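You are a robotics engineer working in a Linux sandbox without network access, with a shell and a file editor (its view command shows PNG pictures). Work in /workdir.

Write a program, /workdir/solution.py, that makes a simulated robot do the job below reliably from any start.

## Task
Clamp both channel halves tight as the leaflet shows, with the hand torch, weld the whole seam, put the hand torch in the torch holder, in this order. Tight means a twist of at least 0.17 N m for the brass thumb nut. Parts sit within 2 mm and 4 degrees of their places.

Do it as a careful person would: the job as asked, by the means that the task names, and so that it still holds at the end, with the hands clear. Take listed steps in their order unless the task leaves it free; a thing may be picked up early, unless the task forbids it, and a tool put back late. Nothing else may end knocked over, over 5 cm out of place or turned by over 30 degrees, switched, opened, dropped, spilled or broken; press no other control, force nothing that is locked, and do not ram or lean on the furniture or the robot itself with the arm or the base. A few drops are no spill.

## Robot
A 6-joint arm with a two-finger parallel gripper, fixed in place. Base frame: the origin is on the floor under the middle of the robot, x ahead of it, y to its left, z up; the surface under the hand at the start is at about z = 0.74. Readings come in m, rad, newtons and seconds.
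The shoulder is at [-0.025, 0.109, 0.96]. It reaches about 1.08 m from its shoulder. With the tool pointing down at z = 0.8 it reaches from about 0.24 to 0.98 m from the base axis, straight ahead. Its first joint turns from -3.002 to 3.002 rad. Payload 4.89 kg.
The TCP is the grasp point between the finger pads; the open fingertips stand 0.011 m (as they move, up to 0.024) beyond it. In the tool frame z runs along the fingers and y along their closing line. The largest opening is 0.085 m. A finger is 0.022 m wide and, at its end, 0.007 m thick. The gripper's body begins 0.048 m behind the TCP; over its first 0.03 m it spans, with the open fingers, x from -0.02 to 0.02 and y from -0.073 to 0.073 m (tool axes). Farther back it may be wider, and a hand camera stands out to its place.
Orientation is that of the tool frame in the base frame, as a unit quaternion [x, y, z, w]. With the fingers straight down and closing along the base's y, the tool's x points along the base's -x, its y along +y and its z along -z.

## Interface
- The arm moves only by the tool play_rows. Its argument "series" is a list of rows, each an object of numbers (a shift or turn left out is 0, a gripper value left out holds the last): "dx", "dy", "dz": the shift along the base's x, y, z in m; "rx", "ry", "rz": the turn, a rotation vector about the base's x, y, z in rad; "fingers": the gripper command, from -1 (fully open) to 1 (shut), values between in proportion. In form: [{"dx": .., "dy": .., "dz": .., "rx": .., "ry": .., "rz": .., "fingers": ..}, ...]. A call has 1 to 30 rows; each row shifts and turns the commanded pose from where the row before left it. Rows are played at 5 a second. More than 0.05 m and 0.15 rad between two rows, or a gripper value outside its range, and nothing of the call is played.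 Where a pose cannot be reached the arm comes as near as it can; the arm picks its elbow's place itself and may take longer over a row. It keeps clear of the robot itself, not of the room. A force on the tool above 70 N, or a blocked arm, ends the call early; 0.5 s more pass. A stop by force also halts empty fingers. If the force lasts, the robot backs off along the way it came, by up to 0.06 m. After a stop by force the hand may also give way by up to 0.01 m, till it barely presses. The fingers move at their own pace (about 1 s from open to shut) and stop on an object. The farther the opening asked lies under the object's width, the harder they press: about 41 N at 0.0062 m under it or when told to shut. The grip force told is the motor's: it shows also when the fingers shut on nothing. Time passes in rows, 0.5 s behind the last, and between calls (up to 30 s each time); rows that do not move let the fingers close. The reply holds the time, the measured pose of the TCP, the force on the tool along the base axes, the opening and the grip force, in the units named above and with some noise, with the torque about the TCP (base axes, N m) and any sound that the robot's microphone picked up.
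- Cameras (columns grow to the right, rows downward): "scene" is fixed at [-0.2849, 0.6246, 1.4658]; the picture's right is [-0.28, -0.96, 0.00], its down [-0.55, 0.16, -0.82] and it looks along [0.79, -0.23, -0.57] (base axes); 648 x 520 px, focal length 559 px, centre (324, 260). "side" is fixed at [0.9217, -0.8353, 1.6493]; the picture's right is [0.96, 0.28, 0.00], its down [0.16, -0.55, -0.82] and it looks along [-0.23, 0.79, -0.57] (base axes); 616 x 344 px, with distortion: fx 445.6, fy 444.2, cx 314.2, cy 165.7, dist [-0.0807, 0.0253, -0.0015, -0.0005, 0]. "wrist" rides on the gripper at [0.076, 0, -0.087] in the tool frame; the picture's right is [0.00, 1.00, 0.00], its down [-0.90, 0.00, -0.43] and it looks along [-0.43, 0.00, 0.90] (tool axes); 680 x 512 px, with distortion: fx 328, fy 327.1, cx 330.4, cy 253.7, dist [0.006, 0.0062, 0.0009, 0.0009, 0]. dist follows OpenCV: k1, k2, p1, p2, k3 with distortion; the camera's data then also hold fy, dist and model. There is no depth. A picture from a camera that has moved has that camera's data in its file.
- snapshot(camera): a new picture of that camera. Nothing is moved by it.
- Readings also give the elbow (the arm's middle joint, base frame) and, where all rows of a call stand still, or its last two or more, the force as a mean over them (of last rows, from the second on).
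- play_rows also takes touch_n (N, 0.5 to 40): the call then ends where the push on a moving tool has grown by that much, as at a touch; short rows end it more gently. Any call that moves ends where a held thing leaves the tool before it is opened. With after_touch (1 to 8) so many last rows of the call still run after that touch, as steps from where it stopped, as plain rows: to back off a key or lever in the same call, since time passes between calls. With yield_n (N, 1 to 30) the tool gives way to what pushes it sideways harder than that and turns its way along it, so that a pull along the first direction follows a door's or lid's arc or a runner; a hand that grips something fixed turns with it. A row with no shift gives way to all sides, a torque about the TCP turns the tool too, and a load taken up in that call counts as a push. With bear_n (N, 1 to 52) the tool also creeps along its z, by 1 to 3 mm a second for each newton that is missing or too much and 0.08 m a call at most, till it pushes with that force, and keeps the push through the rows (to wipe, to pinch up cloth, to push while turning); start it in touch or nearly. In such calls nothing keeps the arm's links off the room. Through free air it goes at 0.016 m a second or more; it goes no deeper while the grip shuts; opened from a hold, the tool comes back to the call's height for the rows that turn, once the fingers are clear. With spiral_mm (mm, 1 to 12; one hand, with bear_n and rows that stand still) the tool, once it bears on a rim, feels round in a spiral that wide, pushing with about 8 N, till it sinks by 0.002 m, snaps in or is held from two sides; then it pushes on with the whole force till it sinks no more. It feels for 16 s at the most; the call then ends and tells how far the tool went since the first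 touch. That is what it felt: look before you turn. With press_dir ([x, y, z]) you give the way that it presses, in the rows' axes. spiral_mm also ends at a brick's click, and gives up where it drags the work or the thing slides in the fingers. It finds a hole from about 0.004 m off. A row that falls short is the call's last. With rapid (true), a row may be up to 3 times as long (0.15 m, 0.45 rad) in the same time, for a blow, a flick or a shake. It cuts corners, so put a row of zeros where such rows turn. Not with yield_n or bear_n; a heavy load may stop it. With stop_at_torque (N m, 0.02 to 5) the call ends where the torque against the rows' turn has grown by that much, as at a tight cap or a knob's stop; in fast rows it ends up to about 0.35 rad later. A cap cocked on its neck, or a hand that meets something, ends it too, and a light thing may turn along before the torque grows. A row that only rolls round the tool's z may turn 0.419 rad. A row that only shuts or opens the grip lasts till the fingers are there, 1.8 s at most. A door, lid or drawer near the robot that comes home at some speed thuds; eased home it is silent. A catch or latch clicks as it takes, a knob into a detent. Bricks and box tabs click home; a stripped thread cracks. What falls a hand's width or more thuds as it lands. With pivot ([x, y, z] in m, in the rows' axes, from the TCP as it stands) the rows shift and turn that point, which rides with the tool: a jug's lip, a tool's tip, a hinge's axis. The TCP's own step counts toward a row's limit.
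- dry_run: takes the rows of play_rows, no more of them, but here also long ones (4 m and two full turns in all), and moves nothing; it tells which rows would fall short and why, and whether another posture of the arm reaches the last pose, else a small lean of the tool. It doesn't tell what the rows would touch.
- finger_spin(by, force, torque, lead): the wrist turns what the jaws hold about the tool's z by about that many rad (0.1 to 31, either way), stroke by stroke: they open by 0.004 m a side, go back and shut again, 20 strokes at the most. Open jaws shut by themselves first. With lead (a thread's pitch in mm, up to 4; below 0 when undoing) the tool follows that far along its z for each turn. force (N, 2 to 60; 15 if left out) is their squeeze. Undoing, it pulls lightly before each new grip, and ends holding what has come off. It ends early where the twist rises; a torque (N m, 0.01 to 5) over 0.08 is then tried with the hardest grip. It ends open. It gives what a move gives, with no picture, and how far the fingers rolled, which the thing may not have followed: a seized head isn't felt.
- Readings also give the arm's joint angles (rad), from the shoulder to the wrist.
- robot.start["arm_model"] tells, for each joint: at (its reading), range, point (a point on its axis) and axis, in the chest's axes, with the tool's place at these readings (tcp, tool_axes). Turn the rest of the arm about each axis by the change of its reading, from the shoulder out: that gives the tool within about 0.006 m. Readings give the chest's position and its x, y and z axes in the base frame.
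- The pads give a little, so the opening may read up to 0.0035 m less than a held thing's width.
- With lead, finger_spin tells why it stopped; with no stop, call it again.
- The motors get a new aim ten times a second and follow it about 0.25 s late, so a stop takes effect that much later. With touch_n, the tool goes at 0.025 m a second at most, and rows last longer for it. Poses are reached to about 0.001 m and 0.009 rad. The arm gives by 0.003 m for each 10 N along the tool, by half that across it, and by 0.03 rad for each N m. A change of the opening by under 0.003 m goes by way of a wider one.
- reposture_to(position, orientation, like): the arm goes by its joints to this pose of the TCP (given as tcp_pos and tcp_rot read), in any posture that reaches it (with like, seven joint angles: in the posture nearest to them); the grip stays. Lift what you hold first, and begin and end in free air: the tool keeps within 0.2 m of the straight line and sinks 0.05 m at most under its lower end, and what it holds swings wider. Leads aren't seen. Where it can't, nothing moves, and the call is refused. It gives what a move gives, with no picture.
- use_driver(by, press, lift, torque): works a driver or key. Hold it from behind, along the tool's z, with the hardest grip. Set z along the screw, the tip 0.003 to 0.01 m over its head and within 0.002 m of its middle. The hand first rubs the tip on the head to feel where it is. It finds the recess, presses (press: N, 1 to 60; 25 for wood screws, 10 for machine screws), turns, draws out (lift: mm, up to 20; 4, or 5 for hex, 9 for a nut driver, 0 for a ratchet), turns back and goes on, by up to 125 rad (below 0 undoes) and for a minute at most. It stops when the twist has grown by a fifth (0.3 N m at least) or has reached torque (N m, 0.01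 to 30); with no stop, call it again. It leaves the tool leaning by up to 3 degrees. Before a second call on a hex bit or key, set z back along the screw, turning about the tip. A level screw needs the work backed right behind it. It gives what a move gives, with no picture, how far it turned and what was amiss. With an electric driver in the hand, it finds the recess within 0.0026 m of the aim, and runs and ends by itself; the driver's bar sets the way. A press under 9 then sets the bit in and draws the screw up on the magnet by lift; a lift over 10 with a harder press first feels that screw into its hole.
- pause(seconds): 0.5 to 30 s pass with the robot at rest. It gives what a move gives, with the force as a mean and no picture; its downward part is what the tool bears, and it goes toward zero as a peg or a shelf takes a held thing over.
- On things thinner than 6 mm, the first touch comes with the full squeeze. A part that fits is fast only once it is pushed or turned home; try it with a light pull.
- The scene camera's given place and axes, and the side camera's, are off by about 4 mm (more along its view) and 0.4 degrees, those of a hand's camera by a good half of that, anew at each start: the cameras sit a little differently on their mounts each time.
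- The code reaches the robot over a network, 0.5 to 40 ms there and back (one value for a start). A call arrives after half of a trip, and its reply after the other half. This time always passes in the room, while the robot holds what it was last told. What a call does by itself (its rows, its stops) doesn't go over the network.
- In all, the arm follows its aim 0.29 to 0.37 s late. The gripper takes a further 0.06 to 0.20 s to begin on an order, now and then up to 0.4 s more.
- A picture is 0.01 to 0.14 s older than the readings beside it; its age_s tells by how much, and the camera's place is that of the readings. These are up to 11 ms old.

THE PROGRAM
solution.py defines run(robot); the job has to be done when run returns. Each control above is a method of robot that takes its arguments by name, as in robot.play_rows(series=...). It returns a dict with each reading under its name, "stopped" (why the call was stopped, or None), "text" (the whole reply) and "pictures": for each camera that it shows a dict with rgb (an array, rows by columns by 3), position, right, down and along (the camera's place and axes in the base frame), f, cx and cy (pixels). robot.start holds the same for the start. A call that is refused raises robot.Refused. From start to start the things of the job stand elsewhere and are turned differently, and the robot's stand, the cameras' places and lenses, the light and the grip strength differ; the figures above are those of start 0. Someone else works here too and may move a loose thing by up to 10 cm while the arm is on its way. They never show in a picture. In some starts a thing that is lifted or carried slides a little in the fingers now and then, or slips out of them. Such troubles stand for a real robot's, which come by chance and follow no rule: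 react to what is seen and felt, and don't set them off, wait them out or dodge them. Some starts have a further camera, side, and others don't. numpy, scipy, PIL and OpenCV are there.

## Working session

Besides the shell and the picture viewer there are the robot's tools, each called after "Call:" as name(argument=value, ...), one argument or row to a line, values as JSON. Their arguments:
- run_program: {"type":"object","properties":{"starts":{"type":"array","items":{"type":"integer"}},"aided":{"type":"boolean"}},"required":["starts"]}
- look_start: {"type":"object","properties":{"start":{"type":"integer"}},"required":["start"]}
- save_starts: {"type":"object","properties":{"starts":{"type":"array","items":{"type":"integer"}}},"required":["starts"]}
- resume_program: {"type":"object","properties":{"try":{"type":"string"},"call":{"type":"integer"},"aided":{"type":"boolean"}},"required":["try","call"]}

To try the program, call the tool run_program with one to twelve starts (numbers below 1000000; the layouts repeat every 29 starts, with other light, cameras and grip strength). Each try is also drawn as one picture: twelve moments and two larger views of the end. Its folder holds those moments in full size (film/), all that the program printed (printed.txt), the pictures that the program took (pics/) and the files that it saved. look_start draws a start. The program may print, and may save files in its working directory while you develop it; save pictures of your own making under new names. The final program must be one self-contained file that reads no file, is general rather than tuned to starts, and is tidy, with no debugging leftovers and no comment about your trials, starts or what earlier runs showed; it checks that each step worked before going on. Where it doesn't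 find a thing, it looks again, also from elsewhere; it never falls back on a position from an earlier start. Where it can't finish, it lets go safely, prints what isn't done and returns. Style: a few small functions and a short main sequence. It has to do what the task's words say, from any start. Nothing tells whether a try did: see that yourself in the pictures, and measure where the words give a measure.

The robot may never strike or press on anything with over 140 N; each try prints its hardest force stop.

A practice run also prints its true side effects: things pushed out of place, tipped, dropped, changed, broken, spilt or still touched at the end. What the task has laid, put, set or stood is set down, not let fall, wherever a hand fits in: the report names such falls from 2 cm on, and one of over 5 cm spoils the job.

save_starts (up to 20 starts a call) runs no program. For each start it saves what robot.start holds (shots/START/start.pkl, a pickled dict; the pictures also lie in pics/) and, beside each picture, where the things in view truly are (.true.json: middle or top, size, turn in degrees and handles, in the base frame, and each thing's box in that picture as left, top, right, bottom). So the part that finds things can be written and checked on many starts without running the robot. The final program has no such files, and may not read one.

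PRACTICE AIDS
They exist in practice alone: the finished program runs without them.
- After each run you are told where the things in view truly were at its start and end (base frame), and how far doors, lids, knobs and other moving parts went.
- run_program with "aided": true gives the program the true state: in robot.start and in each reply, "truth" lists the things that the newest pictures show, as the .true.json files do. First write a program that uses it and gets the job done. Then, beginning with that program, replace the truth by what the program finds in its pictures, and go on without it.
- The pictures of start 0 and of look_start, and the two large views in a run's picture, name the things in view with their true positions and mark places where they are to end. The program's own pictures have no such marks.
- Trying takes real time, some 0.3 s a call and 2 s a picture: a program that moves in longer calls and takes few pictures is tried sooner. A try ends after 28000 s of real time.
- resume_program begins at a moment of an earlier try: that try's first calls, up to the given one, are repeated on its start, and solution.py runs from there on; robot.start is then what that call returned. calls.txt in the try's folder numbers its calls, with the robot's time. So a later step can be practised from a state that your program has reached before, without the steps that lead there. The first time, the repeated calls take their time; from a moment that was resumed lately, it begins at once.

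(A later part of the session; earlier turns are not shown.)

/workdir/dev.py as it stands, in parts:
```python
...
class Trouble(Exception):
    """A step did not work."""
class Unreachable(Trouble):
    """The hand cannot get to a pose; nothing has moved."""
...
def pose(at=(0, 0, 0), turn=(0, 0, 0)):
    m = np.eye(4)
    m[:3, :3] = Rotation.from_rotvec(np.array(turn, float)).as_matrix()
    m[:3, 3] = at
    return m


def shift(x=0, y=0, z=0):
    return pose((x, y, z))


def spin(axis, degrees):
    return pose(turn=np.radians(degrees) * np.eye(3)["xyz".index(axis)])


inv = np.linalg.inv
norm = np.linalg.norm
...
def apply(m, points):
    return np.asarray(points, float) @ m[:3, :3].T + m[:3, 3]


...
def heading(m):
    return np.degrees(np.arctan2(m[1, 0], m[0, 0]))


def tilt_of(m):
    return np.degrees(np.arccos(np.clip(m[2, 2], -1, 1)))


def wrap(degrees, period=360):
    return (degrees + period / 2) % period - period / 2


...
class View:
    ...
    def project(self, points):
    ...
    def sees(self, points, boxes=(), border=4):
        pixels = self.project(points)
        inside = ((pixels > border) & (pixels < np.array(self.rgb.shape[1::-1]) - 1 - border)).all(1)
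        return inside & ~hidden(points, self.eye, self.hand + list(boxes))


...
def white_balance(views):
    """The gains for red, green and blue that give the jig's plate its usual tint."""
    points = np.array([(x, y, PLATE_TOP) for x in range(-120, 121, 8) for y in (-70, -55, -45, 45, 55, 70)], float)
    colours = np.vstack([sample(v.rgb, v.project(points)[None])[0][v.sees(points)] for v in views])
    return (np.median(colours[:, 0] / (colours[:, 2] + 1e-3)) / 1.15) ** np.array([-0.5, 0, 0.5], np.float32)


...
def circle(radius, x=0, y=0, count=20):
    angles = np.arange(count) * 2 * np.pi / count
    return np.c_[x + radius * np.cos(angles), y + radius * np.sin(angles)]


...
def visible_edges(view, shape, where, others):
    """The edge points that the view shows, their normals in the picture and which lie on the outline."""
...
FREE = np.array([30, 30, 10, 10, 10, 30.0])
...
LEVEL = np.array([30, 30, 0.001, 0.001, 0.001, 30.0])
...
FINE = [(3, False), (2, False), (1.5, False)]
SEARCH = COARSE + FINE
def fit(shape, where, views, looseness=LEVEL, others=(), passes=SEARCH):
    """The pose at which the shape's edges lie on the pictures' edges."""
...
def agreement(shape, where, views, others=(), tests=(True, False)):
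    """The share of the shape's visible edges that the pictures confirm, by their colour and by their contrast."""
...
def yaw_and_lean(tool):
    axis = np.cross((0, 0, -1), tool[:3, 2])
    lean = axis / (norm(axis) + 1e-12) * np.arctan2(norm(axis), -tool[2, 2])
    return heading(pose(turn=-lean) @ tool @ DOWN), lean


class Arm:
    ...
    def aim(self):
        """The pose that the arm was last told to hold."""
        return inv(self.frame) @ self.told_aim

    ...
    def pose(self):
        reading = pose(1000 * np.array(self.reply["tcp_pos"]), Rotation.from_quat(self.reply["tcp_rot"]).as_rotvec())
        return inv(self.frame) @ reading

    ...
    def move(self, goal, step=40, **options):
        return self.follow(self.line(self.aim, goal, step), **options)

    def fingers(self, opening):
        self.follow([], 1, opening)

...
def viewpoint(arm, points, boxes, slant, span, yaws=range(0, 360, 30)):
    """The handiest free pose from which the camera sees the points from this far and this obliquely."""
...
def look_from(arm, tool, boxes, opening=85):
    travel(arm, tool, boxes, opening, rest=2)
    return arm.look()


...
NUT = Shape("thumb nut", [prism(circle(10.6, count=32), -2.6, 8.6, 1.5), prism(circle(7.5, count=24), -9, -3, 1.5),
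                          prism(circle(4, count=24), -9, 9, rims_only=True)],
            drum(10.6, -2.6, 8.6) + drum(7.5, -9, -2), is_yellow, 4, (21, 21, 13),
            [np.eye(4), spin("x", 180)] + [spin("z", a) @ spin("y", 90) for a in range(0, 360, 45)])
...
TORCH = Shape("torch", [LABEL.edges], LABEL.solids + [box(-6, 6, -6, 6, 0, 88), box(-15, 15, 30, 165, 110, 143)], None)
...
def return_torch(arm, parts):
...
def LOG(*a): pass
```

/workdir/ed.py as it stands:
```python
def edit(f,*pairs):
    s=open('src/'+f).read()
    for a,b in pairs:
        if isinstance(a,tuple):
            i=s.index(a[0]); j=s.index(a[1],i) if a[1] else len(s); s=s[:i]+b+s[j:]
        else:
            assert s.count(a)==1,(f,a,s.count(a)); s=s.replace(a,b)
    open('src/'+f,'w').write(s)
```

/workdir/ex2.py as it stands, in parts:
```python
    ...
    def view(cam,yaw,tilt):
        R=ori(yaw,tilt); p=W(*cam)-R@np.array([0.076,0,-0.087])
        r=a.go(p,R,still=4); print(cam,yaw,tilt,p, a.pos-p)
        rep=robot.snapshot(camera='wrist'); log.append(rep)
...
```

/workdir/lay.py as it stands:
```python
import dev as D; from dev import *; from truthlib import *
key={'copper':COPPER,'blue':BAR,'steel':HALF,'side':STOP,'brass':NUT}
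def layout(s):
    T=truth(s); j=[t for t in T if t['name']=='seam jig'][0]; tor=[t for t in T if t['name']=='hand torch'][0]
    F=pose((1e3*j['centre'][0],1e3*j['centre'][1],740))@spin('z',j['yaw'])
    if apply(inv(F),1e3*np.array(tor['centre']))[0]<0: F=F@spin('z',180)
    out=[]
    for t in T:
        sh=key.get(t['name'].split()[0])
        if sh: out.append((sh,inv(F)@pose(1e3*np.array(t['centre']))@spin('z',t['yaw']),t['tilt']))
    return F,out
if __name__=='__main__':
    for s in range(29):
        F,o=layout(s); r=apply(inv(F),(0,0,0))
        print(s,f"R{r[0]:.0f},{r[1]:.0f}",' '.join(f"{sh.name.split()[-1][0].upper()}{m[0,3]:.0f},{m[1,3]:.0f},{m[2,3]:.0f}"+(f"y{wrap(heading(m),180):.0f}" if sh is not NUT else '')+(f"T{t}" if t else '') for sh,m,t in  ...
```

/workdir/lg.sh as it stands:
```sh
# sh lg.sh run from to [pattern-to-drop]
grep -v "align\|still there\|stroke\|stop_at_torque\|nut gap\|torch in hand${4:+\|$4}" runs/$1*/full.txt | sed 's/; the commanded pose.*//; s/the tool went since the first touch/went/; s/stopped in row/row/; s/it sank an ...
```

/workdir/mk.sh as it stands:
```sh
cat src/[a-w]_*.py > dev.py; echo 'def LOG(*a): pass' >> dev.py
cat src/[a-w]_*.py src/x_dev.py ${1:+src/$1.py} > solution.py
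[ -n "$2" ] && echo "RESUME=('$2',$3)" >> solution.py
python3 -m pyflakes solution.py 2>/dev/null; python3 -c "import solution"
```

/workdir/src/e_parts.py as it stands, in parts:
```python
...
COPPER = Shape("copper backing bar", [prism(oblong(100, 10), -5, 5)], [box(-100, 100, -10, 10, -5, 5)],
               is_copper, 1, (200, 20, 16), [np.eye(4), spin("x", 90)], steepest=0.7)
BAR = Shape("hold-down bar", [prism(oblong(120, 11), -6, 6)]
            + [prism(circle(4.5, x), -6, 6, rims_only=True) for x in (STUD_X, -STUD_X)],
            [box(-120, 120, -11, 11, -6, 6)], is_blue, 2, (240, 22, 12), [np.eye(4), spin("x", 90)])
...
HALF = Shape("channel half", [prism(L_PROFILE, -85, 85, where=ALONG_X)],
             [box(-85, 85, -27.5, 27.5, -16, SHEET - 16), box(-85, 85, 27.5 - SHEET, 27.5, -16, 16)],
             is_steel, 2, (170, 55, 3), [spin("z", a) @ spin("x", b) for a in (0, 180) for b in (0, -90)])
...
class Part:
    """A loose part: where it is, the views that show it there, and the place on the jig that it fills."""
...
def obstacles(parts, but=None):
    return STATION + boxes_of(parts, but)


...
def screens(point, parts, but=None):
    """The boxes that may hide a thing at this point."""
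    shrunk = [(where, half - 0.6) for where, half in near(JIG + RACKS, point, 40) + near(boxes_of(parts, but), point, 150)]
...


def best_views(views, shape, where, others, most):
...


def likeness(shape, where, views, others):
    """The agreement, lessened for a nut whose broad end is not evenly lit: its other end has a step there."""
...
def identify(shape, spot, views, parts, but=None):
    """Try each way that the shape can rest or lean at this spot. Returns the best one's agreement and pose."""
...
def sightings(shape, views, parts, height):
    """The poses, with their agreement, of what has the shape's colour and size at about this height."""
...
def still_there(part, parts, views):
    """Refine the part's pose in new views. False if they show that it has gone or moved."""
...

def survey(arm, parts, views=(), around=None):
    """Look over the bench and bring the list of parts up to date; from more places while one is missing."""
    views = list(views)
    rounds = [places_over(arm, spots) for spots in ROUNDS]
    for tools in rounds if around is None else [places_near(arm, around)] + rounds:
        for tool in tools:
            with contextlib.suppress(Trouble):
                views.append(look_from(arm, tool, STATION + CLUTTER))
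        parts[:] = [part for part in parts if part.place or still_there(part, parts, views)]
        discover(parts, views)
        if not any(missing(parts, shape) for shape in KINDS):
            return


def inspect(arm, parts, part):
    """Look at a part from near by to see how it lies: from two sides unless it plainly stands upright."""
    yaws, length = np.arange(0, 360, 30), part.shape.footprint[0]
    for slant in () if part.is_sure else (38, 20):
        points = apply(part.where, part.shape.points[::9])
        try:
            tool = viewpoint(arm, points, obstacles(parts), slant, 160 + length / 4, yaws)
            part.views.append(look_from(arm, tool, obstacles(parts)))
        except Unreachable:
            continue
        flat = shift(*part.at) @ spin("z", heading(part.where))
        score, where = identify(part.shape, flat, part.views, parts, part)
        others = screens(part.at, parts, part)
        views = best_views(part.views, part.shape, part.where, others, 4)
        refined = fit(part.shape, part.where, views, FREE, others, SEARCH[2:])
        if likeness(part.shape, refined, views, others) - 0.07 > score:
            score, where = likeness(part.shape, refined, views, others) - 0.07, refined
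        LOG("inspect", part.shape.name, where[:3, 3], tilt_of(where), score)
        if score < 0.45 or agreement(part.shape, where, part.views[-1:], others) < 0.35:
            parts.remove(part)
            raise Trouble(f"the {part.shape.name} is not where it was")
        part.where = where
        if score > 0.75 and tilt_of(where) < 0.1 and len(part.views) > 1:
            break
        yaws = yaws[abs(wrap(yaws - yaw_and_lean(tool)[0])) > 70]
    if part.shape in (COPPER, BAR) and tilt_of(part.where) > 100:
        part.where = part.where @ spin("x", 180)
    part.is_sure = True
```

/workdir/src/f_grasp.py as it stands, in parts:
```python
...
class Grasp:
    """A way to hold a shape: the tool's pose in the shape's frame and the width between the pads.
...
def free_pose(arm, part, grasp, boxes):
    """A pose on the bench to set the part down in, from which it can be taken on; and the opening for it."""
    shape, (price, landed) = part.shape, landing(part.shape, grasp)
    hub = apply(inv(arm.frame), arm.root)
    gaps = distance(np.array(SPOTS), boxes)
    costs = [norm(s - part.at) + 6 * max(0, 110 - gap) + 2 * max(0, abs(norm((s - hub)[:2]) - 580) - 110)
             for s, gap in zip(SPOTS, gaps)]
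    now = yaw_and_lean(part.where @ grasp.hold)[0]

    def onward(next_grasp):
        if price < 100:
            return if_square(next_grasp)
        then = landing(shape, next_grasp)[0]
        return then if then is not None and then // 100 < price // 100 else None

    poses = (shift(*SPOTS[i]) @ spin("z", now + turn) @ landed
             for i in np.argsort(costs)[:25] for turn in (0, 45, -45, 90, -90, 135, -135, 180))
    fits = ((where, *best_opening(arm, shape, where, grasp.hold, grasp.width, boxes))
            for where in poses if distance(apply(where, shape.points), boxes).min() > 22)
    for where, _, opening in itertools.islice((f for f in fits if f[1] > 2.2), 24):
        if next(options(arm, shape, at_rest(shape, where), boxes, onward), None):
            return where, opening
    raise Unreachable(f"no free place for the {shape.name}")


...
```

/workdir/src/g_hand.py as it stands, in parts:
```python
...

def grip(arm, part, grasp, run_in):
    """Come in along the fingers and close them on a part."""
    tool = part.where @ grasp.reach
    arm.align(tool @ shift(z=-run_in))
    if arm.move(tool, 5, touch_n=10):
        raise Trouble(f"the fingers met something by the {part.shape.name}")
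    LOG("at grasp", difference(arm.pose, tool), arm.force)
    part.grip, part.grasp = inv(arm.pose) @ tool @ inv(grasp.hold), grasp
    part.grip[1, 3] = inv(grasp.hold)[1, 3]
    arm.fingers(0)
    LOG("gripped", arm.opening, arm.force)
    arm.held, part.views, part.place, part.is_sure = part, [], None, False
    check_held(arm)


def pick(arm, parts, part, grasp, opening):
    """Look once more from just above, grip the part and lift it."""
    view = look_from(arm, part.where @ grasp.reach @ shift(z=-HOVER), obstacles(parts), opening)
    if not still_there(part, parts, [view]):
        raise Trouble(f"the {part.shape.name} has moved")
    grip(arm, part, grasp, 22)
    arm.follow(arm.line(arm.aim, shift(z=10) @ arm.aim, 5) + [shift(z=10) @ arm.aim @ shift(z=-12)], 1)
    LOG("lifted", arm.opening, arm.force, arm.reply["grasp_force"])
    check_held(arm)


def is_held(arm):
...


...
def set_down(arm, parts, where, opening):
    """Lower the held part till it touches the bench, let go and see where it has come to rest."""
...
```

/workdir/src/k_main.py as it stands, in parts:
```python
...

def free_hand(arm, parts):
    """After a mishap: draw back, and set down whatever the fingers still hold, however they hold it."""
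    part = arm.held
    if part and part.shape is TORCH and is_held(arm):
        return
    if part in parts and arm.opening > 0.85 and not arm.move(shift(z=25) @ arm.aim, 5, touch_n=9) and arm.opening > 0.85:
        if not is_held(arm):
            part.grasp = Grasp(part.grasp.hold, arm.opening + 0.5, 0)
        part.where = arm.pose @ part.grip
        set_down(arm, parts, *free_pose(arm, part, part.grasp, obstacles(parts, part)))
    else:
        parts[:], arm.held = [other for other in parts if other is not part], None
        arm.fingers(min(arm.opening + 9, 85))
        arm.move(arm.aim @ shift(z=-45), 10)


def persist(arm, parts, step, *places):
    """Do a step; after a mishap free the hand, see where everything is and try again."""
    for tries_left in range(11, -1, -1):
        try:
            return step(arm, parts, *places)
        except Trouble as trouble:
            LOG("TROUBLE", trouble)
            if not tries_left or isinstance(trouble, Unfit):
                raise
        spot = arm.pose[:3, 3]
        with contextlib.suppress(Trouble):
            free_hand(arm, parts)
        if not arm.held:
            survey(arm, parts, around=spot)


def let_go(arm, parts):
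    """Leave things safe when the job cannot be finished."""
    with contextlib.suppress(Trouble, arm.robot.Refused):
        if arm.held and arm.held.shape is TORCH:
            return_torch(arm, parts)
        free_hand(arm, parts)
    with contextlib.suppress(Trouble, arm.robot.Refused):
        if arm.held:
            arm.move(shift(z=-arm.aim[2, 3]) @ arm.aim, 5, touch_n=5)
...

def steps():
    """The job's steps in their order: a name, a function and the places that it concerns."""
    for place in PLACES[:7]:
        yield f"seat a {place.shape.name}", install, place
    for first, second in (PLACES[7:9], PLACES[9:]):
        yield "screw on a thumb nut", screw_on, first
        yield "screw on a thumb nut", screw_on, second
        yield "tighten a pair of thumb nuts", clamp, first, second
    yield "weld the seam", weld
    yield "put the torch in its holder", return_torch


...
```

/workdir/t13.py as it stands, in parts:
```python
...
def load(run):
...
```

```bash
cd /workdir; sh lg.sh 026 29 9999 "checkpoint\|at grasp\|lifted\|  > {'bear\|  > {'touch\|guided\|set down\|gripped\|left the tool\|seated" | sed 's/-0\. /0 /g' | cut -c1-130
```

```text
[39] TROUBLE (test drop) copper backing bar [-0.94 33.46 63. ]
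[49] discover copper backing bar 0 0.95 [ 0.13 31. 20. ] 7.39 0.00
[58] in hand [ 0.15 0.54 0. 0. 0 0.09] 0.86
[61] > {'bear_n': 10, 'spiral_mm': 3} t 102.90 F [0.4, 0.4, -1.2] M [0.07, 0.04, 0.05] w 0.02 | went: [-0.0002, 0.0004, -0.0099] /
[69] TROUBLE the side stop is not in the fingers
[77] discover side stop 0 0.88 [ -21.07 -135.11 15.5 ] 177.24 0.00
[86] TROUBLE (test drop) side stop [-0.32 62.09 51.79]
[96] discover side stop 0 0.79 [-6.13 63.11 30.5 ] -0.27 0.00
[104] in hand [-0.34 0.45 0 0 0. 0.14] 0.87
[106] > {'bear_n': 10, 'spiral_mm': 3} t 197.20 F [4.9, -5.6, 7.8] M [-0.12, 0.05, -0.22] w 0.01 | went: [-0.0003, -0.0001, -0.000
[119] TROUBLE (test drop) side stop [ 125.81 -131.56 50.58]
[129] discover side stop 0 0.88 [ 114.66 -142.34 7. ] 117.98 90.00
[129] discover thumb nut 0 0.44 [430.37 20.18 10.24] -168.13 90.00
[129] discover thumb nut 14 0.36 [422.51 17.03 10.24] 114.40 90.00
[129] discover thumb nut 28 0.39 [428.3 19. 10.32] -5.17 33.74
[129] discover thumb nut 42 0.39 [420.39 13.59 17.59] -123.55 122.91
[145] discover hold-down bar 0 0.78 [-279.73 64.44 18. ] -0.01 0.00
[145] discover channel half 0 0.79 [-262.67 -14.35 16. ] -0.04 0.00
[145] discover channel half 0 0.78 [-232.76 -151.61 16. ] 113.56 0.00
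[145] discover thumb nut 0 0.68 [433.55 20.68 9. ] 0.00 0.00
[145] discover thumb nut 14 0.68 [433.56 20.69 9. ] 0.00 0.00
[145] discover thumb nut 28 0.67 [433.55 20.7 9. ] -0.00 0.00
[145] discover thumb nut 42 0.88 [433.55 20.58 9. ] 0.00 0.00
[147] inspect side stop [ 114.75 -142.31 7. ] 90.00 0.86
[149] inspect side stop [ 114.77 -142.36 7. ] 90.00 0.85
[149] restage side stop [ 114.77 -142.36 7. ] 90.00 lean [ 16.85 -31.81 0. ] 39.50 60 76 to [ 280. -270. 15.64] 3.00
[158] in hand [-0.65 0.16 -2.23 0.03 0.25 0.16] 0.82
[159] > {'touch_n': 4} t 338.90 F [0.2, 0.2, 0.1] M [0.03, -0.03, 0.01] w 0.06 | row 9: touch
[164] inspect side stop [ 280.41 -268.8 15.5 ] 0.00 0.95
[175] in hand [ 0.04 0.17 0 0. 0. -0.2 ] 0.90
[177] > {'bear_n': 10, 'spiral_mm': 3} t 373.40 F [-0.2, 0.7, 0.2] M [0.02, -0.04, -0.04] w 0.01 | went: [-0.0003, -0.0008, 0.0001
[189] TROUBLE (test drop) channel half [-0.81 28.13 77.67]
[199] discover channel half 0 0.91 [ 1.23 12.92 31. ] -3.25 0.00
[199] discover channel half 0 0.60 [-230.69 -138.17 27.5 ] 113.19 90.00
[199] discover channel half 14 0.59 [-220.92 -136. 35.79] 115.66 90.94
[199] discover channel half 28 0.15 [-209.96 -141.88 27.5 ] -63.95 90.00
[199] discover channel half 42 0.11 [-188.98 -131.5 16. ] 117.69 0.00
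[209] in hand [-0.15 0.41 0 0. 0 0.21] 0.74
[213] > {'touch_n': 6} t 438.40 F [0.3, -0.1, -3.7] M [0.01, 0.03, -0.03] w 0.00 | row 9: touch
[213] laid [ 0.53 1.05 -0.01 -0.01 0. 0.11]
[218] inspect channel half [-239.46 -137.31 16.16] 0.67 0.49
[220] inspect channel half [-237.81 -140.36 16. ] 0.00 0.57
[228] TROUBLE (test drop) channel half [-76.15 -61.16 79.76]
[238] discover channel half 0 0.93 [ -78.06 -124.17 27.5 ] 170.09 90.00
[238] discover thumb nut 0 0.84 [-107.6 -147. 9. ] 0.00 0.00
[240] inspect channel half [ -78.1 -124.08 27.5 ] 90.00 0.94
[242] inspect channel half [ -78.34 -123.98 27.5 ] 90.00 0.93
[242] restage channel half [ -78.34 -123.98 27.5 ] 90.00 lean [0 0. 0.] 0 3.00 19.00 to [-240. -150. 30.46] 43.00
[251] in hand [ 0.11 0.08 0 0 0 -0.4 ] 0.88
[252] > {'touch_n': 4} t 514.40 F [-0.1, 1.0, -2.7] M [-0.01, -0.11, -0.01] w 0.00 | row 10: touch
[257] inspect channel half [-237.97 -145.75 16. ] 0.00 0.29
[257] TROUBLE the channel half is not where it was
[265] discover channel half 0 0.91 [-235.62 -128.98 16. ] 169.82 0.00
[273] in hand [-0.11 0.2 0. 0 0. -0.09] 0.69
[279] > {'touch_n': 6} t 563.50 F [0.3, 0.5, -2.2] M [0.02, 0.06, -0.03] w 0.00 | row 9: touch
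[279] laid [ 0.6 -0.83 -0.14 0.22 0.34 -0.03]
[289] TROUBLE (test drop) hold-down bar [-75.02 45.92 82.46]
[299] discover hold-down bar 0 0.81 [-73.8 39.42 49.51] 47.92 16.30
[301] inspect hold-down bar [-73.77 39.48 49.39] 15.94 0.82
[303] inspect hold-down bar [-73.85 39.53 49.33] 16.21 0.81
[313] in hand [-0.03 0.36 0 0 0 -0.02] 0.82
[315] > {'bear_n': 10, 'spiral_mm': 3} t 636.40 F [0.9, 0.0, 0.7] M [-0.01, 0.01, -0.02] w 0.02 | went: [-0.0018, 0.0004, -0.0003]
[327] TROUBLE (test drop) hold-down bar [-10.44 -21.35 63.12]
[337] discover hold-down bar 0 0.82 [ -8.76 -24.2 24. ] 11.78 0.00
[346] in hand [ 0.26 0.26 0. 0. 0 -0.03] 0.80
[348] > {'bear_n': 10, 'spiral_mm': 3} t 721.10 F [-5.8, -1.7, 8.0] M [-0.05, -0.03, 0.01] w 0.02 | went: [0.0005, 0.0003, -0.0007
[353] inspect thumb nut [ 88.52 -155.86 9. ] 0.00 0.74
[355] inspect thumb nut [ 88.74 -155.96 9. ] 0.00 0.69
[363] TROUBLE (test drop) thumb nut [101.89 -24.67 82.16]
[373] discover thumb nut 0 0.59 [ 56.72 -40.96 31. ] 0.00 0.00
[373] discover thumb nut 14 0.64 [ 57.29 -41.1 32.6 ] 0.00 0.00
[373] discover thumb nut 28 0.63 [ 57.24 -41.08 32.6 ] 0.00 0.00
[373] discover thumb nut 42 0.57 [ 57.59 -41.46 35.95] -82.44 115.22
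[375] inspect thumb nut [ 57.45 -40.69 32.71] 2.59 0.51
[377] inspect thumb nut [ 57.52 -39.35 32.84] 11.24 0.48
[385] in hand [ -0.14 0.35 1.64 0 -26.82 0 ] 0.43
[385] TROUBLE the nut has turned in the fingers
[388] inspect thumb nut [104.4 23.21 39. ] 0.00 0.00
[388] TROUBLE the thumb nut is not where it was
[396] discover thumb nut 0 0.89 [58.52 -1.35 27. ] 0.00 0.00
[398] inspect thumb nut [58.59 -1.29 27. ] 0.00 0.85
[398] restage thumb nut [58.59 -1.29 27. ] 0.00 lean [ 9. 0 0.] 19 22 38 to [ 80. -210. 9.] 0.00
[408] in hand [-0.38 0.2 -0.02 0 3.46 0. ] 0.64
[409] > {'touch_n': 4} t 905.20 F [0.4, -0.7, 0.0] M [0.0, -0.01, 0.0] w 0.02 | row 9: touch
[414] inspect thumb nut [ 79.73 -209.52 9. ] 0.00 0.66
[416] inspect thumb nut [ 80.01 -209.59 9. ] 0.00 0.66
[425] in hand [-0.05 0.21 0. 0 0. 0 ] 0.64
[430] > {'bear_n': 10, 'spiral_mm': 3} t 959.60 F [0.4, -1.0, 0.4] M [0.0, 0.01, 0.01] w 0.02 | went: [0.0, 0.0003, -0.0005] / row
[456] inspect thumb nut [-107.67 -147.23 9. ] 0.00 0.81
[463] TROUBLE (test drop) thumb nut [-106.19 -12.88 64.06]
[473] discover thumb nut 0 0.75 [-107.72 4.14 25.24] 101.84 90.00
[475] inspect thumb nut [-108.21 4.26 25.24] 90.00 0.73
[477] inspect thumb nut [-108.32 4.22 25.24] 90.00 0.67
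[477] restage thumb nut [-108.32 4.22 25.24] 90.00 lean [45. 0.22 0. ] 19 22 38 to [-240. -150. 10.24] 90.00
[485] in hand [-0.31 -0.14 0.32 0. -0.25 -0.21] 0.44
[486] > {'touch_n': 4} t 1097.10 F [-0.2, 0.2, -0.6] M [-0.02, 0.01, 0.01] w 0.02 | row 11: touch
[491] inspect thumb nut [-242.97 -149.89 10.24] 90.00 0.75
[493] inspect thumb nut [-243.59 -150.3 11.6 ] 89.52 0.75
[493] restage thumb nut [-243.59 -150.3 11.6 ] 89.52 lean [-33.06 29.94 0. ] 9 22 38 to [-240. -150. 9.] 0.00
[503] in hand [-0.39 0.46 0.06 0 0.05 0. ] 0.59
[504] > {'touch_n': 4} t 1132.60 F [0.3, -0.5, 0.7] M [-0.05, -0.01, -0.02] w 0.02 | row 10: touch
[509] inspect thumb nut [-237.94 -150.43 9. ] 0.00 0.75
[520] in hand [-0.27 0.35 0.16 0 4.75 0 ] 0.60
[523] > {'bear_n': 10, 'spiral_mm': 3} t 1172.10 F [0.9, 0.3, 0.3] M [0.02, 0.02, -0.02] w 0.02 | went: [-0.0001, -0.0002, -0.0003
[549] inspect thumb nut [ 197.56 -179.62 9. ] 0.00 0.78
[551] inspect thumb nut [ 197.76 -179.27 9. ] 0.00 0.69
[558] TROUBLE (test drop) thumb nut [146.99 -94.33 61.91]
[568] discover thumb nut 0 0.78 [ 73.54 -128.12 10.24] -72.38 90.00
[570] inspect thumb nut [ 73.75 -128.1 11.76] 90.26 0.75
[572] inspect thumb nut [ 73.55 -128.17 10.24] 90.00 0.73
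[572] restage thumb nut [ 73.55 -128.17 10.24] 90.00 lean [-32.92 -14.56 0 ] 9 22 38 to [ 160. -210. 10.02] 9.00
[581] in hand [-0.19 -0.43 0.17 0 -1.6 0. ] 0.62
[582] > {'touch_n': 4} t 1300.10 F [0.7, 0.5, 0.5] M [0.02, -0.02, -0.04] w 0.02 | row 9: touch
[587] inspect thumb nut [ 161.5 -210.16 9. ] 0.00 0.79
[595] in hand [-0.6 0.3 0.79 0 -1.27 0 ] 0.63
[597] > {'bear_n': 10, 'spiral_mm': 3} t 1331.00 F [-0.4, 0.1, 0.5] M [0.0, 0.04, 0.01] w 0.02 | went: [0.0, -0.0002, -0.0003] / r
[623] inspect thumb nut [433.49 20.35 9. ] 0.00 0.68
[625] inspect thumb nut [433.32 20.36 9. ] 0.00 0.81
[635] TROUBLE (test drop) thumb nut [-48.66 -41.92 118.73]
[645] discover thumb nut 0 0.54 [-49.41 -40.32 39.25] 0.29 174.78
[645] discover thumb nut 14 0.58 [-49.56 -40.34 38.6 ] -0.00 180.00
[645] discover thumb nut 28 0.58 [-49.45 -40.01 38.6 ] 0.00 180.00
[645] discover thumb nut 42 0.53 [-49.32 -39.98 38.52] 0.33 173.25
[647] inspect thumb nut [-49.78 -41.09 37.42] 117.07 0.52
[649] inspect thumb nut [-49.65 -39.72 39.9 ] 149.93 0.46
[649] restage thumb nut [-49.65 -39.72 39.9 ] 149.93 lean [-14.79 2.06 0. ] 19 22 38 to [-200. -180. 10.24] 90.00
[655] TROUBLE the thumb nut is not in the fingers
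[663] discover thumb nut 0 0.57 [-50.61 -38.13 38.6 ] -0.00 180.00
[663] discover thumb nut 14 0.58 [-50.58 -41.14 36.97] -136.50 113.47
[663] discover thumb nut 28 0.59 [-50.65 -41.1 36.94] -68.49 111.91
[663] discover thumb nut 42 0.52 [-50.99 -39.9 40.72] 0.39 153.63
[665] inspect thumb nut [-50.65 -40.73 36.86] 124.06 0.69
[667] inspect thumb nut [-50.37 -40.64 36.47] 124.02 0.67
[667] restage thumb nut [-50.37 -40.64 36.47] 124.02 lean [ 1.9 -4.93 0. ] 19 22 38 to [-200. -180. 10.59] 90.00
[677] in hand [-1.6 0.37 0. 0 0 -0.19] 0.54
[678] > {'touch_n': 4} t 1599.90 F [0.2, -0.1, -0.1] M [-0.01, 0.01, 0.01] w 0.02 | row 10: touch
[683] inspect thumb nut [-198.88 -178.92 10.24] 90.00 0.78
[685] inspect thumb nut [-198.9 -178.96 10.24] 90.00 0.78
[685] restage thumb nut [-198.9 -178.96 10.24] 90.00 lean [-33.34 30.23 0. ] 9 22 38 to [-200. -180. 9.] 0.00
[694] in hand [-0.28 0.13 0.15 0 -2.32 0 ] 0.59
[695] > {'touch_n': 4} t 1633.80 F [0.5, 0.9, -0.2] M [0.05, -0.04, 0.02] w 0.02 | row 10: touch
[700] inspect thumb nut [-200.28 -180.29 9. ] 0.00 0.70
[702] inspect thumb nut [-200.2 -180.09 9. ] 0.00 0.70
[710] in hand [-0.4 0.32 0.1 0 4.91 0 ] 0.63
[713] > {'bear_n': 10, 'spiral_mm': 3} t 1676.50 F [0.5, 0.8, 1.8] M [0.0, 0.01, -0.03] w 0.02 | went: [0.0, -0.0002, -0.0002] / r
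```

```bash
cd /workdir && cat > /tmp/e.py <<'EOF'
from ed import edit
edit('k_main.py',
(('def free_hand','def steps'),'''def free_hand(arm, parts):
    """After a mishap: set down whatever the fingers still hold, however they hold it, and draw back."""
    part = arm.held
    if part in parts and arm.opening > EMPTY and not arm.move(shift(z=25) @ arm.aim, 5, touch_n=9):
        part.where, part.grasp = arm.pose @ part.grip, Grasp(inv(part.grip), arm.opening + 0.5, 0)
        with contextlib.suppress(Trouble):
            return set_down(arm, parts, *free_pose(arm, part, part.grasp, obstacles(parts, part)))
    if arm.held and arm.opening > EMPTY:
        arm.move(shift(z=-arm.aim[2, 3]) @ arm.aim, 5, touch_n=5)
    parts[:], arm.held = [other for other in parts if other is not part], None
    arm.fingers(min(arm.opening + 9, 85))
    arm.move(arm.aim @ shift(z=-45), 10)


def holds_torch(arm):
    return arm.held and arm.held.shape is TORCH and is_held(arm)


def persist(arm, parts, step, *places):
    """Do a step; after a mishap free the hand, see where everything is and try again."""
    for tries_left in range(11, -1, -1):
        try:
            return step(arm, parts, *places)
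        except Trouble as trouble:
            LOG("TROUBLE", trouble)
            if not tries_left or isinstance(trouble, Unfit):
                raise
        if not holds_torch(arm):
            spot = arm.pose[:3, 3]
            free_hand(arm, parts)
            survey(arm, parts, around=spot)


def let_go(arm, parts):
    """Leave things safe when the job cannot be finished."""
    with contextlib.suppress(Trouble, arm.robot.Refused):
        if holds_torch(arm):
            return_torch(arm, parts)
    with contextlib.suppress(arm.robot.Refused):
        free_hand(arm, parts)


'''))
edit('g_hand.py',
('''def grip(arm''','''EMPTY = 0.85


def grip(arm'''),
('''    if not still_there(part, parts, [view]):
''','''    if not still_there(part, parts, [view]):
        parts.remove(part)
'''))
edit('f_grasp.py',
('''    hub = apply(inv(arm.frame), arm.root)
    gaps =''','''    if price is None:
        raise Unreachable(f"the {shape.name} cannot be set down from this grasp")
    hub = apply(inv(arm.frame), arm.root)
    gaps ='''))
edit('e_parts.py',
('''def survey(arm''','''def shows_whole(view, part):
    return norm(view.eye - part.at) < 420 and view.sees(apply(part.where, part.shape.points[::5])).mean() > 0.9


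def survey(arm'''),
('''        parts[:] = [part for part in parts if part.place or still_there(part, parts, views)]
''','''        parts[:] = [p for p in parts if p.place or still_there(p, parts, [v for v in views if shows_whole(v, p)])]
'''),
(('def inspect(arm',None),'''def best_pose(part, parts):
    """The likeness and pose of a part in its views: refined, at rest, or found afresh near by."""
    shape, others = part.shape, screens(part.at, parts, part)
    views = best_views(part.views, shape, part.where, others, 4)
    refined = fit(shape, part.where, views, FREE, others, SEARCH[2:])
    tried = [identify(shape, shift(*part.at) @ spin("z", heading(part.where)), part.views, parts, part),
             (likeness(shape, refined, views, others) - 0.07, refined)]
    if max(score for score, _ in tried) < 0.62:
        height = shape.footprint[2] + max(0, apply(part.where, shape.points)[:, 2].min())
        afresh = sightings(shape, part.views[-2:], [p for p in parts if p is not part], height)
        tried += [(score - 0.07, where) for score, where in afresh if norm(where[:3, 3] - part.at) < 35]
    return max(tried, key=lambda t: t[0])


def inspect(arm, parts, part):
    """Look at a part from near by to see how it lies: from two sides unless it plainly stands upright."""
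    yaws, length = np.arange(0, 360, 30), part.shape.footprint[0]
    for slant in () if part.is_sure else (38, 20):
        points = apply(part.where, part.shape.points[::9])
        try:
            tool = viewpoint(arm, points, obstacles(parts), slant, 160 + length / 4, yaws)
            part.views.append(look_from(arm, tool, obstacles(parts)))
        except Unreachable:
            continue
        score, where = best_pose(part, parts)
        LOG("inspect", part.shape.name, where[:3, 3], tilt_of(where), score)
        if score < 0.45 or agreement(part.shape, where, part.views[-1:], screens(part.at, parts, part)) < 0.35:
            parts.remove(part)
            raise Trouble(f"the {part.shape.name} is not where it was")
        part.where = where
        if score > 0.75 and tilt_of(where) < 0.1 and len(part.views) > 1:
            break
        yaws = yaws[abs(wrap(yaws - yaw_and_lean(tool)[0])) > 70]
    if part.shape in (COPPER, BAR) and tilt_of(part.where) > 100:
        part.where = part.where @ spin("x", 180)
    part.is_sure = True
'''))
EOF
PYTHONPATH=. python3 /tmp/e.py; sh mk.sh; cat > t32.py <<'EOF'
from t13 import *
import time
V=load('026'); V0=load('021')
for v in V.values(): v.gain=v.gain*white_balance(list(V0.values())[:6])
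for sh,w,calls in ((HALF,shift(-230.69,-138.17,27.5)@spin('z',113.19)@spin('x',90),(195,197,199,218)),(HALF,shift(-240,-150,16)@spin('z',170),(255,257))):
    p=Part(sh,w,[V[c] for c in calls]); t=time.time(); s,w=best_pose(p,[p]); print(s,w[:3,3],heading(w),tilt_of(w),time.time()-t)
EOF
python3 t32.py; python3 show.py 024_start38 2 638 517 >/dev/null
```

```text
0.8438899846717378 [-232.985 -151.671   16.   ] 113.63903797964767 8.127010303356235e-05 2.4584028720855713
0.7718626491345155 [-235.352 -129.33    16.   ] 169.83583925806937 7.476737168010226e-05 3.4409713745117188
```

View /workdir/v/a.png

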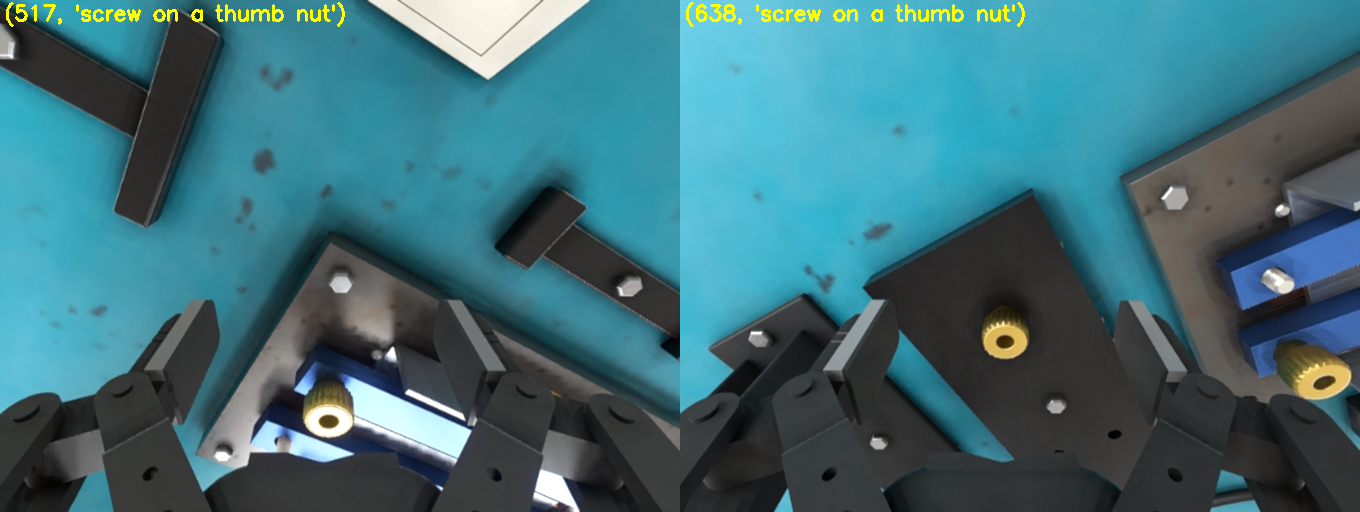

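```bash
cd /workdir && cat > t33.py <<'EOF'
from t13 import *
V=load('024_start38')
ims=[]
for c in (638,648,650,459):
    v=V[c]; w=shift(220.8,-48.5,21) if c!=459 else shift(216,14,21)
    f=fit(NUT,w,[v],LEVEL,(),SEARCH)
    print(c,v.eye,f[:3,3],[round(agreement(NUT,x,[v],screens(w[:3,3],[]),t),2) for x in (w,f) for t in ((True,),(False,))],[t['centre'] for t in v.truth if 'nut' in t['name']][:0], [apply(inv(v.frame),1e3*np.array(t['centre'])) for t in v.truth if 'nut' in t['name']])
    u=v.project(w[None,:3,3])[0]; im=cv2.resize(cv2.getRectSubPix(v.rgb.astype(np.uint8),(80,80),tuple(map(float,u))),None,fx=4,fy=4,interpolation=cv2.INTER_CUBIC)[:,:,::-1].copy()
    for p in visible_edges(v,NUT,w,())[1]: cv2.circle(im,tuple(((p-u+40)*4).round().astype(int)),1,(255,0,255),-1)
    ims.append(im)
cv2.imwrite('v/a.png',np.hstack(ims))
EOF
python3 t33.py
```

```text
638 [ 167.36  -138.096  152.201] [221.436 -47.284  21.   ] [np.float64(0.49), np.float64(0.37), np.float64(0.75), np.float64(0.61)] [] [array([221.106, -48.398,  21.817]), array([-104.897,   24.522,   38.957]), array([ 158.163, -208.899,    9.701]), array([105.113,  23.761,  39.498])]
648 [131.635 -99.159 152.565] [221.955 -48.056  21.   ] [np.float64(0.47), np.float64(0.37), np.float64(0.61), np.float64(0.65)] [] [array([221.106, -48.398,  21.817]), array([-104.897,   24.522,   38.957]), array([ 158.163, -208.899,    9.701]), array([105.113,  23.761,  39.498])]
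650 [176.506  30.03  161.26 ] [221.175 -49.475  21.   ] [np.float64(0.38), np.float64(0.4), np.float64(0.59), np.float64(0.63)] [] [array([221.106, -48.398,  21.817]), array([-104.897,   24.522,   38.957]), array([ 158.163, -208.899,    9.701]), array([105.113,  23.761,  39.498])]
459 [165.021 -77.623 153.095] [216.362  14.414  21.   ] [np.float64(0.68), np.float64(0.56), np.float64(0.75), np.float64(0.59)] [] [array([221.106, -48.398,  21.817]), array([215.465,  13.829,  21.785]), array([ 158.163, -208.899,    9.701]), array([105.113,  23.761,  39.498])]
```

View /workdir/v/a.png

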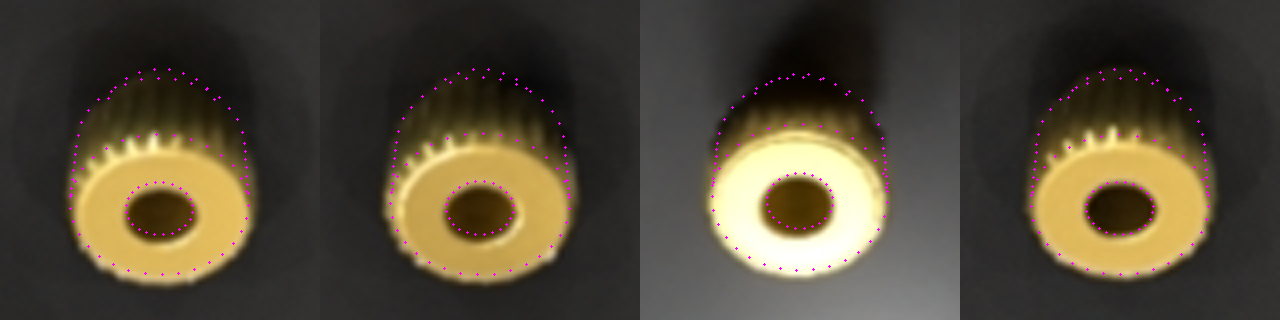

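```bash
cd /workdir && cat > /tmp/e.py <<'EOF'
from ed import edit
edit('e_parts.py',
('''        if score < 0.45 or agreement(part.shape, where, part.views[-1:], screens(part.at, parts, part)) < 0.35:
''','''        last, others = part.views[-1:], screens(part.at, parts, part)
        if score < 0.45 or agreement(part.shape, fit(part.shape, where, last, LEVEL, others, FINE), last, others) < 0.35:
'''))
EOF
PYTHONPATH=. python3 /tmp/e.py; sh mk.sh
```

```text
(no output)
```

Call:
run_program(
  starts=[29,52,45,54],
  aided=true,
)

```text
start 29: the program ran to its end; ended at 1036 s after 487 calls; force stops 0; side effects: none; picture: runs/027_start29/film.png
truly, at the start (base frame, m): copper backing bar middle [0.707, 0.424, 0.757], turned -45.0 degrees; side stop middle [0.976, 0.084, 0.751], turned -49.0 degrees; steel channel half middle [0.229, 0.335, 0.756], turned 24.0 degrees; blue hold-down bar middle [0.401, 0.581, 0.746], turned -55.0 degrees; side stop middle [0.613, 0.112, 0.751], turned -13.0 degrees; steel channel half middle [0.348, 0.473, 0.756], turned -68.0 degrees; blue hold-down bar middle [0.496, 0.609, 0.758], turned -45.0 degrees; brass thumb nut middle [0.551, 0.173, 0.749], turned -163.0 degrees; brass thumb nut middle [0.607, 0.329, 0.754], turned -27.0 degrees; brass thumb nut middle [0.472, 0.33, 0.749], turned 30.0 degrees; brass thumb nut middle [0.726, -0.004, 0.749], turned 143.0 degrees; hand torch middle [0.856, 0.085, 0.829], turned -45.0 degrees; seam jig middle [0.612, 0.329, 0.759], turned -45.0 degrees; torch holder top [0.841, 0.071, 0.747], turned -45.0 degrees
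truly, at the end (base frame, m): copper backing bar middle [0.612, 0.328, 0.75], turned -45.0 degrees; side stop middle [0.567, 0.285, 0.759], turned -45.0 degrees; steel channel half middle [0.592, 0.309, 0.771], turned 135.0 degrees; blue hold-down bar middle [0.594, 0.312, 0.764], turned 135.0 degrees; side stop middle [0.656, 0.373, 0.758], turned -45.0 degrees; steel channel half middle [0.631, 0.349, 0.771], turned -45.0 degrees; blue hold-down bar middle [0.629, 0.345, 0.764], turned 135.0 degrees; brass thumb nut middle [0.554, 0.42, 0.779], turned -96.0 degrees; brass thumb nut middle [0.669, 0.237, 0.779], turned 76.0 degrees; brass thumb nut middle [0.703, 0.271, 0.779], turned 122.0 degrees; brass thumb nut middle [0.521, 0.386, 0.779], turned -80.0 degrees; hand torch middle [0.857, 0.086, 0.829], turned -45.0 degrees; seam jig middle [0.612, 0.329, 0.759], turned -45.0 degrees; torch holder top [0.841, 0.071, 0.747], turned -45.0 degrees; hand torch cable middle [0.923, 0.31, 0.773]
[156] TROUBLE stopped in row 7: the held thing left the tool; the commanded pose is now the measured one
[244] TROUBLE the thumb nut is not where it was
[375] TROUBLE stopped in row 16: the held thing left the tool; the commanded pose is now the measured one

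start 52: the program ran to its end; ended at 1170 s after 523 calls; force stops 0; side effects: none; picture: runs/027_start52/film.png
truly, at the start (base frame, m): copper backing bar middle [0.672, 0.53, 0.757], turned -45.0 degrees; side stop middle [0.729, 0.56, 0.751], turned -72.0 degrees; steel channel half middle [0.397, 0.271, 0.756], turned -51.0 degrees; blue hold-down bar middle [0.329, 0.638, 0.746], turned -46.0 degrees; side stop middle [0.891, 0.111, 0.751], turned 30.0 degrees; steel channel half middle [0.287, 0.462, 0.756], turned 33.0 degrees; blue hold-down bar middle [0.46, 0.715, 0.758], turned -45.0 degrees; brass thumb nut middle [0.786, 0.234, 0.749], turned -29.0 degrees; brass thumb nut middle [0.708, 0.145, 0.752], turned 162.0 degrees; brass thumb nut middle [0.704, 0.248, 0.761], turned 154.0 degrees; brass thumb nut middle [0.633, 0.269, 0.749], turned 32.0 degrees; hand torch middle [0.821, 0.192, 0.829], turned -45.0 degrees; seam jig middle [0.576, 0.435, 0.759], turned -45.0 degrees; torch holder top [0.806, 0.177, 0.747], turned -45.0 degrees
truly, at the end (base frame, m): copper backing bar middle [0.576, 0.434, 0.75], turned -45.0 degrees; side stop middle [0.621, 0.479, 0.758], turned 135.0 degrees; steel channel half middle [0.596, 0.455, 0.771], turned -45.0 degrees; blue hold-down bar middle [0.559, 0.417, 0.764], turned 135.0 degrees; side stop middle [0.532, 0.391, 0.758], turned -45.0 degrees; steel channel half middle [0.556, 0.415, 0.771], turned 135.0 degrees; blue hold-down bar middle [0.593, 0.451, 0.764], turned 135.0 degrees; brass thumb nut middle [0.634, 0.344, 0.779], turned 90.0 degrees; brass thumb nut middle [0.485, 0.492, 0.779], turned 82.0 degrees; brass thumb nut middle [0.519, 0.526, 0.779],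 turned -121.0 degrees; brass thumb nut middle [0.668, 0.378, 0.779], turned -133.0 degrees; hand torch middle [0.821, 0.19, 0.829], turned -45.0 degrees; seam jig middle [0.576, 0.435, 0.759], turned -45.0 degrees; torch holder top [0.806, 0.177, 0.747], turned -45.0 degrees; hand torch cable middle [0.887, 0.414, 0.773]
[100] TROUBLE the channel half does not sit in its place
[390] TROUBLE the thumb nut is not in the fingers

start 45: the program ran to its end; ended at 940 s after 418 calls; force stops 0; side effects: none; picture: runs/027_start45/film.png
truly, at the start (base frame, m): copper backing bar middle [0.707, 0.495, 0.757], turned -45.0 degrees; side stop middle [0.791, 0.505, 0.751], turned -171.0 degrees; steel channel half middle [0.371, 0.426, 0.756], turned -34.0 degrees; blue hold-down bar middle [0.459, 0.643, 0.758], turned -45.0 degrees; side stop middle [0.944, 0.075, 0.751], turned 129.0 degrees; steel channel half middle [0.391, 0.6, 0.756], turned -54.0 degrees; blue hold-down bar middle [0.496, 0.68, 0.758], turned -45.0 degrees; brass thumb nut middle [0.547, 0.305, 0.749], turned 33.0 degrees; brass thumb nut middle [0.668, 0.1, 0.749], turned 32.0 degrees; brass thumb nut middle [0.778, 0.243, 0.761], turned 5.0 degrees; brass thumb nut middle [0.616, 0.412, 0.756], turned 51.0 degrees; hand torch middle [0.856, 0.156, 0.829], turned -45.0 degrees; seam jig middle [0.612, 0.4, 0.759], turned -45.0 degrees; torch holder top [0.841, 0.141, 0.747], turned -45.0 degrees
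truly, at the end (base frame, m): copper backing bar middle [0.612, 0.399, 0.75], turned -45.0 degrees; side stop middle [0.656, 0.444, 0.758], turned 135.0 degrees; steel channel half middle [0.631, 0.42, 0.771], turned -45.0 degrees; blue hold-down bar middle [0.629, 0.415, 0.764], turned 135.0 degrees; side stop middle [0.568, 0.355, 0.758], turned -45.0 degrees; steel channel half middle [0.592, 0.38, 0.771], turned 135.0 degrees; blue hold-down bar middle [0.595, 0.381, 0.764], turned 135.0 degrees; brass thumb nut middle [0.703, 0.342, 0.779], turned 147.0 degrees; brass thumb nut middle [0.52, 0.457, 0.779], turned 141.0 degrees; brass thumb nut middle [0.554, 0.491, 0.779], turned 89.0 degrees; brass thumb nut middle [0.669, 0.308, 0.779], turned 93.0 degrees; hand torch middle [0.857, 0.156, 0.829], turned -46.0 degrees; seam jig middle [0.612, 0.4, 0.759], turned -45.0 degrees; torch holder top [0.841, 0.141, 0.747], turned -45.0 degrees; hand torch cable middle [0.923, 0.38, 0.773]

start 54: the program ran to its end; ended at 751 s after 339 calls; force stops 0; side effects: none; picture: runs/027_start54/film.png
truly, at the start (base frame, m): copper backing bar middle [0.672, 0.459, 0.757], turned -45.0 degrees; side stop middle [0.709, 0.086, 0.751], turned 47.0 degrees; steel channel half middle [0.271, 0.374, 0.756], turned 38.0 degrees; blue hold-down bar middle [0.424, 0.607, 0.758], turned -45.0 degrees; side stop middle [0.639, 0.05, 0.751], turned -9.0 degrees; steel channel half middle [0.359, 0.539, 0.756], turned -53.0 degrees; blue hold-down bar middle [0.46, 0.644, 0.758], turned -45.0 degrees; brass thumb nut middle [0.405, 0.333, 0.749], turned -25.0 degrees; brass thumb nut middle [0.686, 0.403, 0.751], turned -46.0 degrees; brass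 thumb nut middle [0.513, 0.266, 0.749], turned 12.0 degrees; brass thumb nut middle [0.641, 0.192, 0.751], turned 45.0 degrees; hand torch middle [0.821, 0.121, 0.829], turned -45.0 degrees; seam jig middle [0.576, 0.364, 0.759], turned -45.0 degrees; torch holder top [0.806, 0.106, 0.747], turned -45.0 degrees
truly, at the end (base frame, m): copper backing bar middle [0.576, 0.363, 0.75], turned -45.0 degrees; side stop middle [0.62, 0.408, 0.759], turned -45.0 degrees; steel channel half middle [0.557, 0.345, 0.771], turned 136.0 degrees; blue hold-down bar middle [0.594, 0.381, 0.764], turned 135.0 degrees; side stop middle [0.532, 0.32, 0.759], turned -44.0 degrees; steel channel half middle [0.596, 0.383, 0.771], turned -44.0 degrees; blue hold-down bar middle [0.559, 0.347, 0.764], turned 135.0 degrees; brass thumb nut middle [0.405, 0.333, 0.749], turned -25.0 degrees; brass thumb nut middle [0.563, 0.283, 0.766], turned 47.0 degrees; brass thumb nut middle [0.668, 0.307, 0.78], turned -22.0 degrees; brass thumb nut middle [0.641, 0.192, 0.751], turned 45.0 degrees; hand torch middle [0.821, 0.121, 0.829], turned -45.0 degrees; seam jig middle [0.576, 0.364, 0.759], turned -45.0 degrees; torch holder top [0.806, 0.106, 0.747], turned -45.0 degrees
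[158] TROUBLE the hold-down bar is not in the fingers
[232] TROUBLE the thumb nut is not in the fingers
[253] TROUBLE stopped in row 10: the held thing left the tool; the commanded pose is now the measured one
[265] TROUBLE the thumb nut cannot be reached
[273] TROUBLE the thumb nut cannot be reached
[281] TROUBLE the thumb nut cannot be reached
[289] TROUBLE the thumb nut cannot be reached
[297] TROUBLE the thumb nut cannot be reached
[305] TROUBLE the thumb nut cannot be reached
[313] TROUBLE the thumb nut cannot be reached
[321] TROUBLE the thumb nut cannot be reached
[329] TROUBLE the thumb nut cannot be reached
[337] TROUBLE the thumb nut cannot be reached
Stopped: the thumb nut cannot be reached. Not done: screw on a thumb nut; tighten a pair of thumb nuts; screw on a thumb nut; screw on a thumb nut; tighten a pair of thumb nuts; weld the seam; put the torch in its holder.
```

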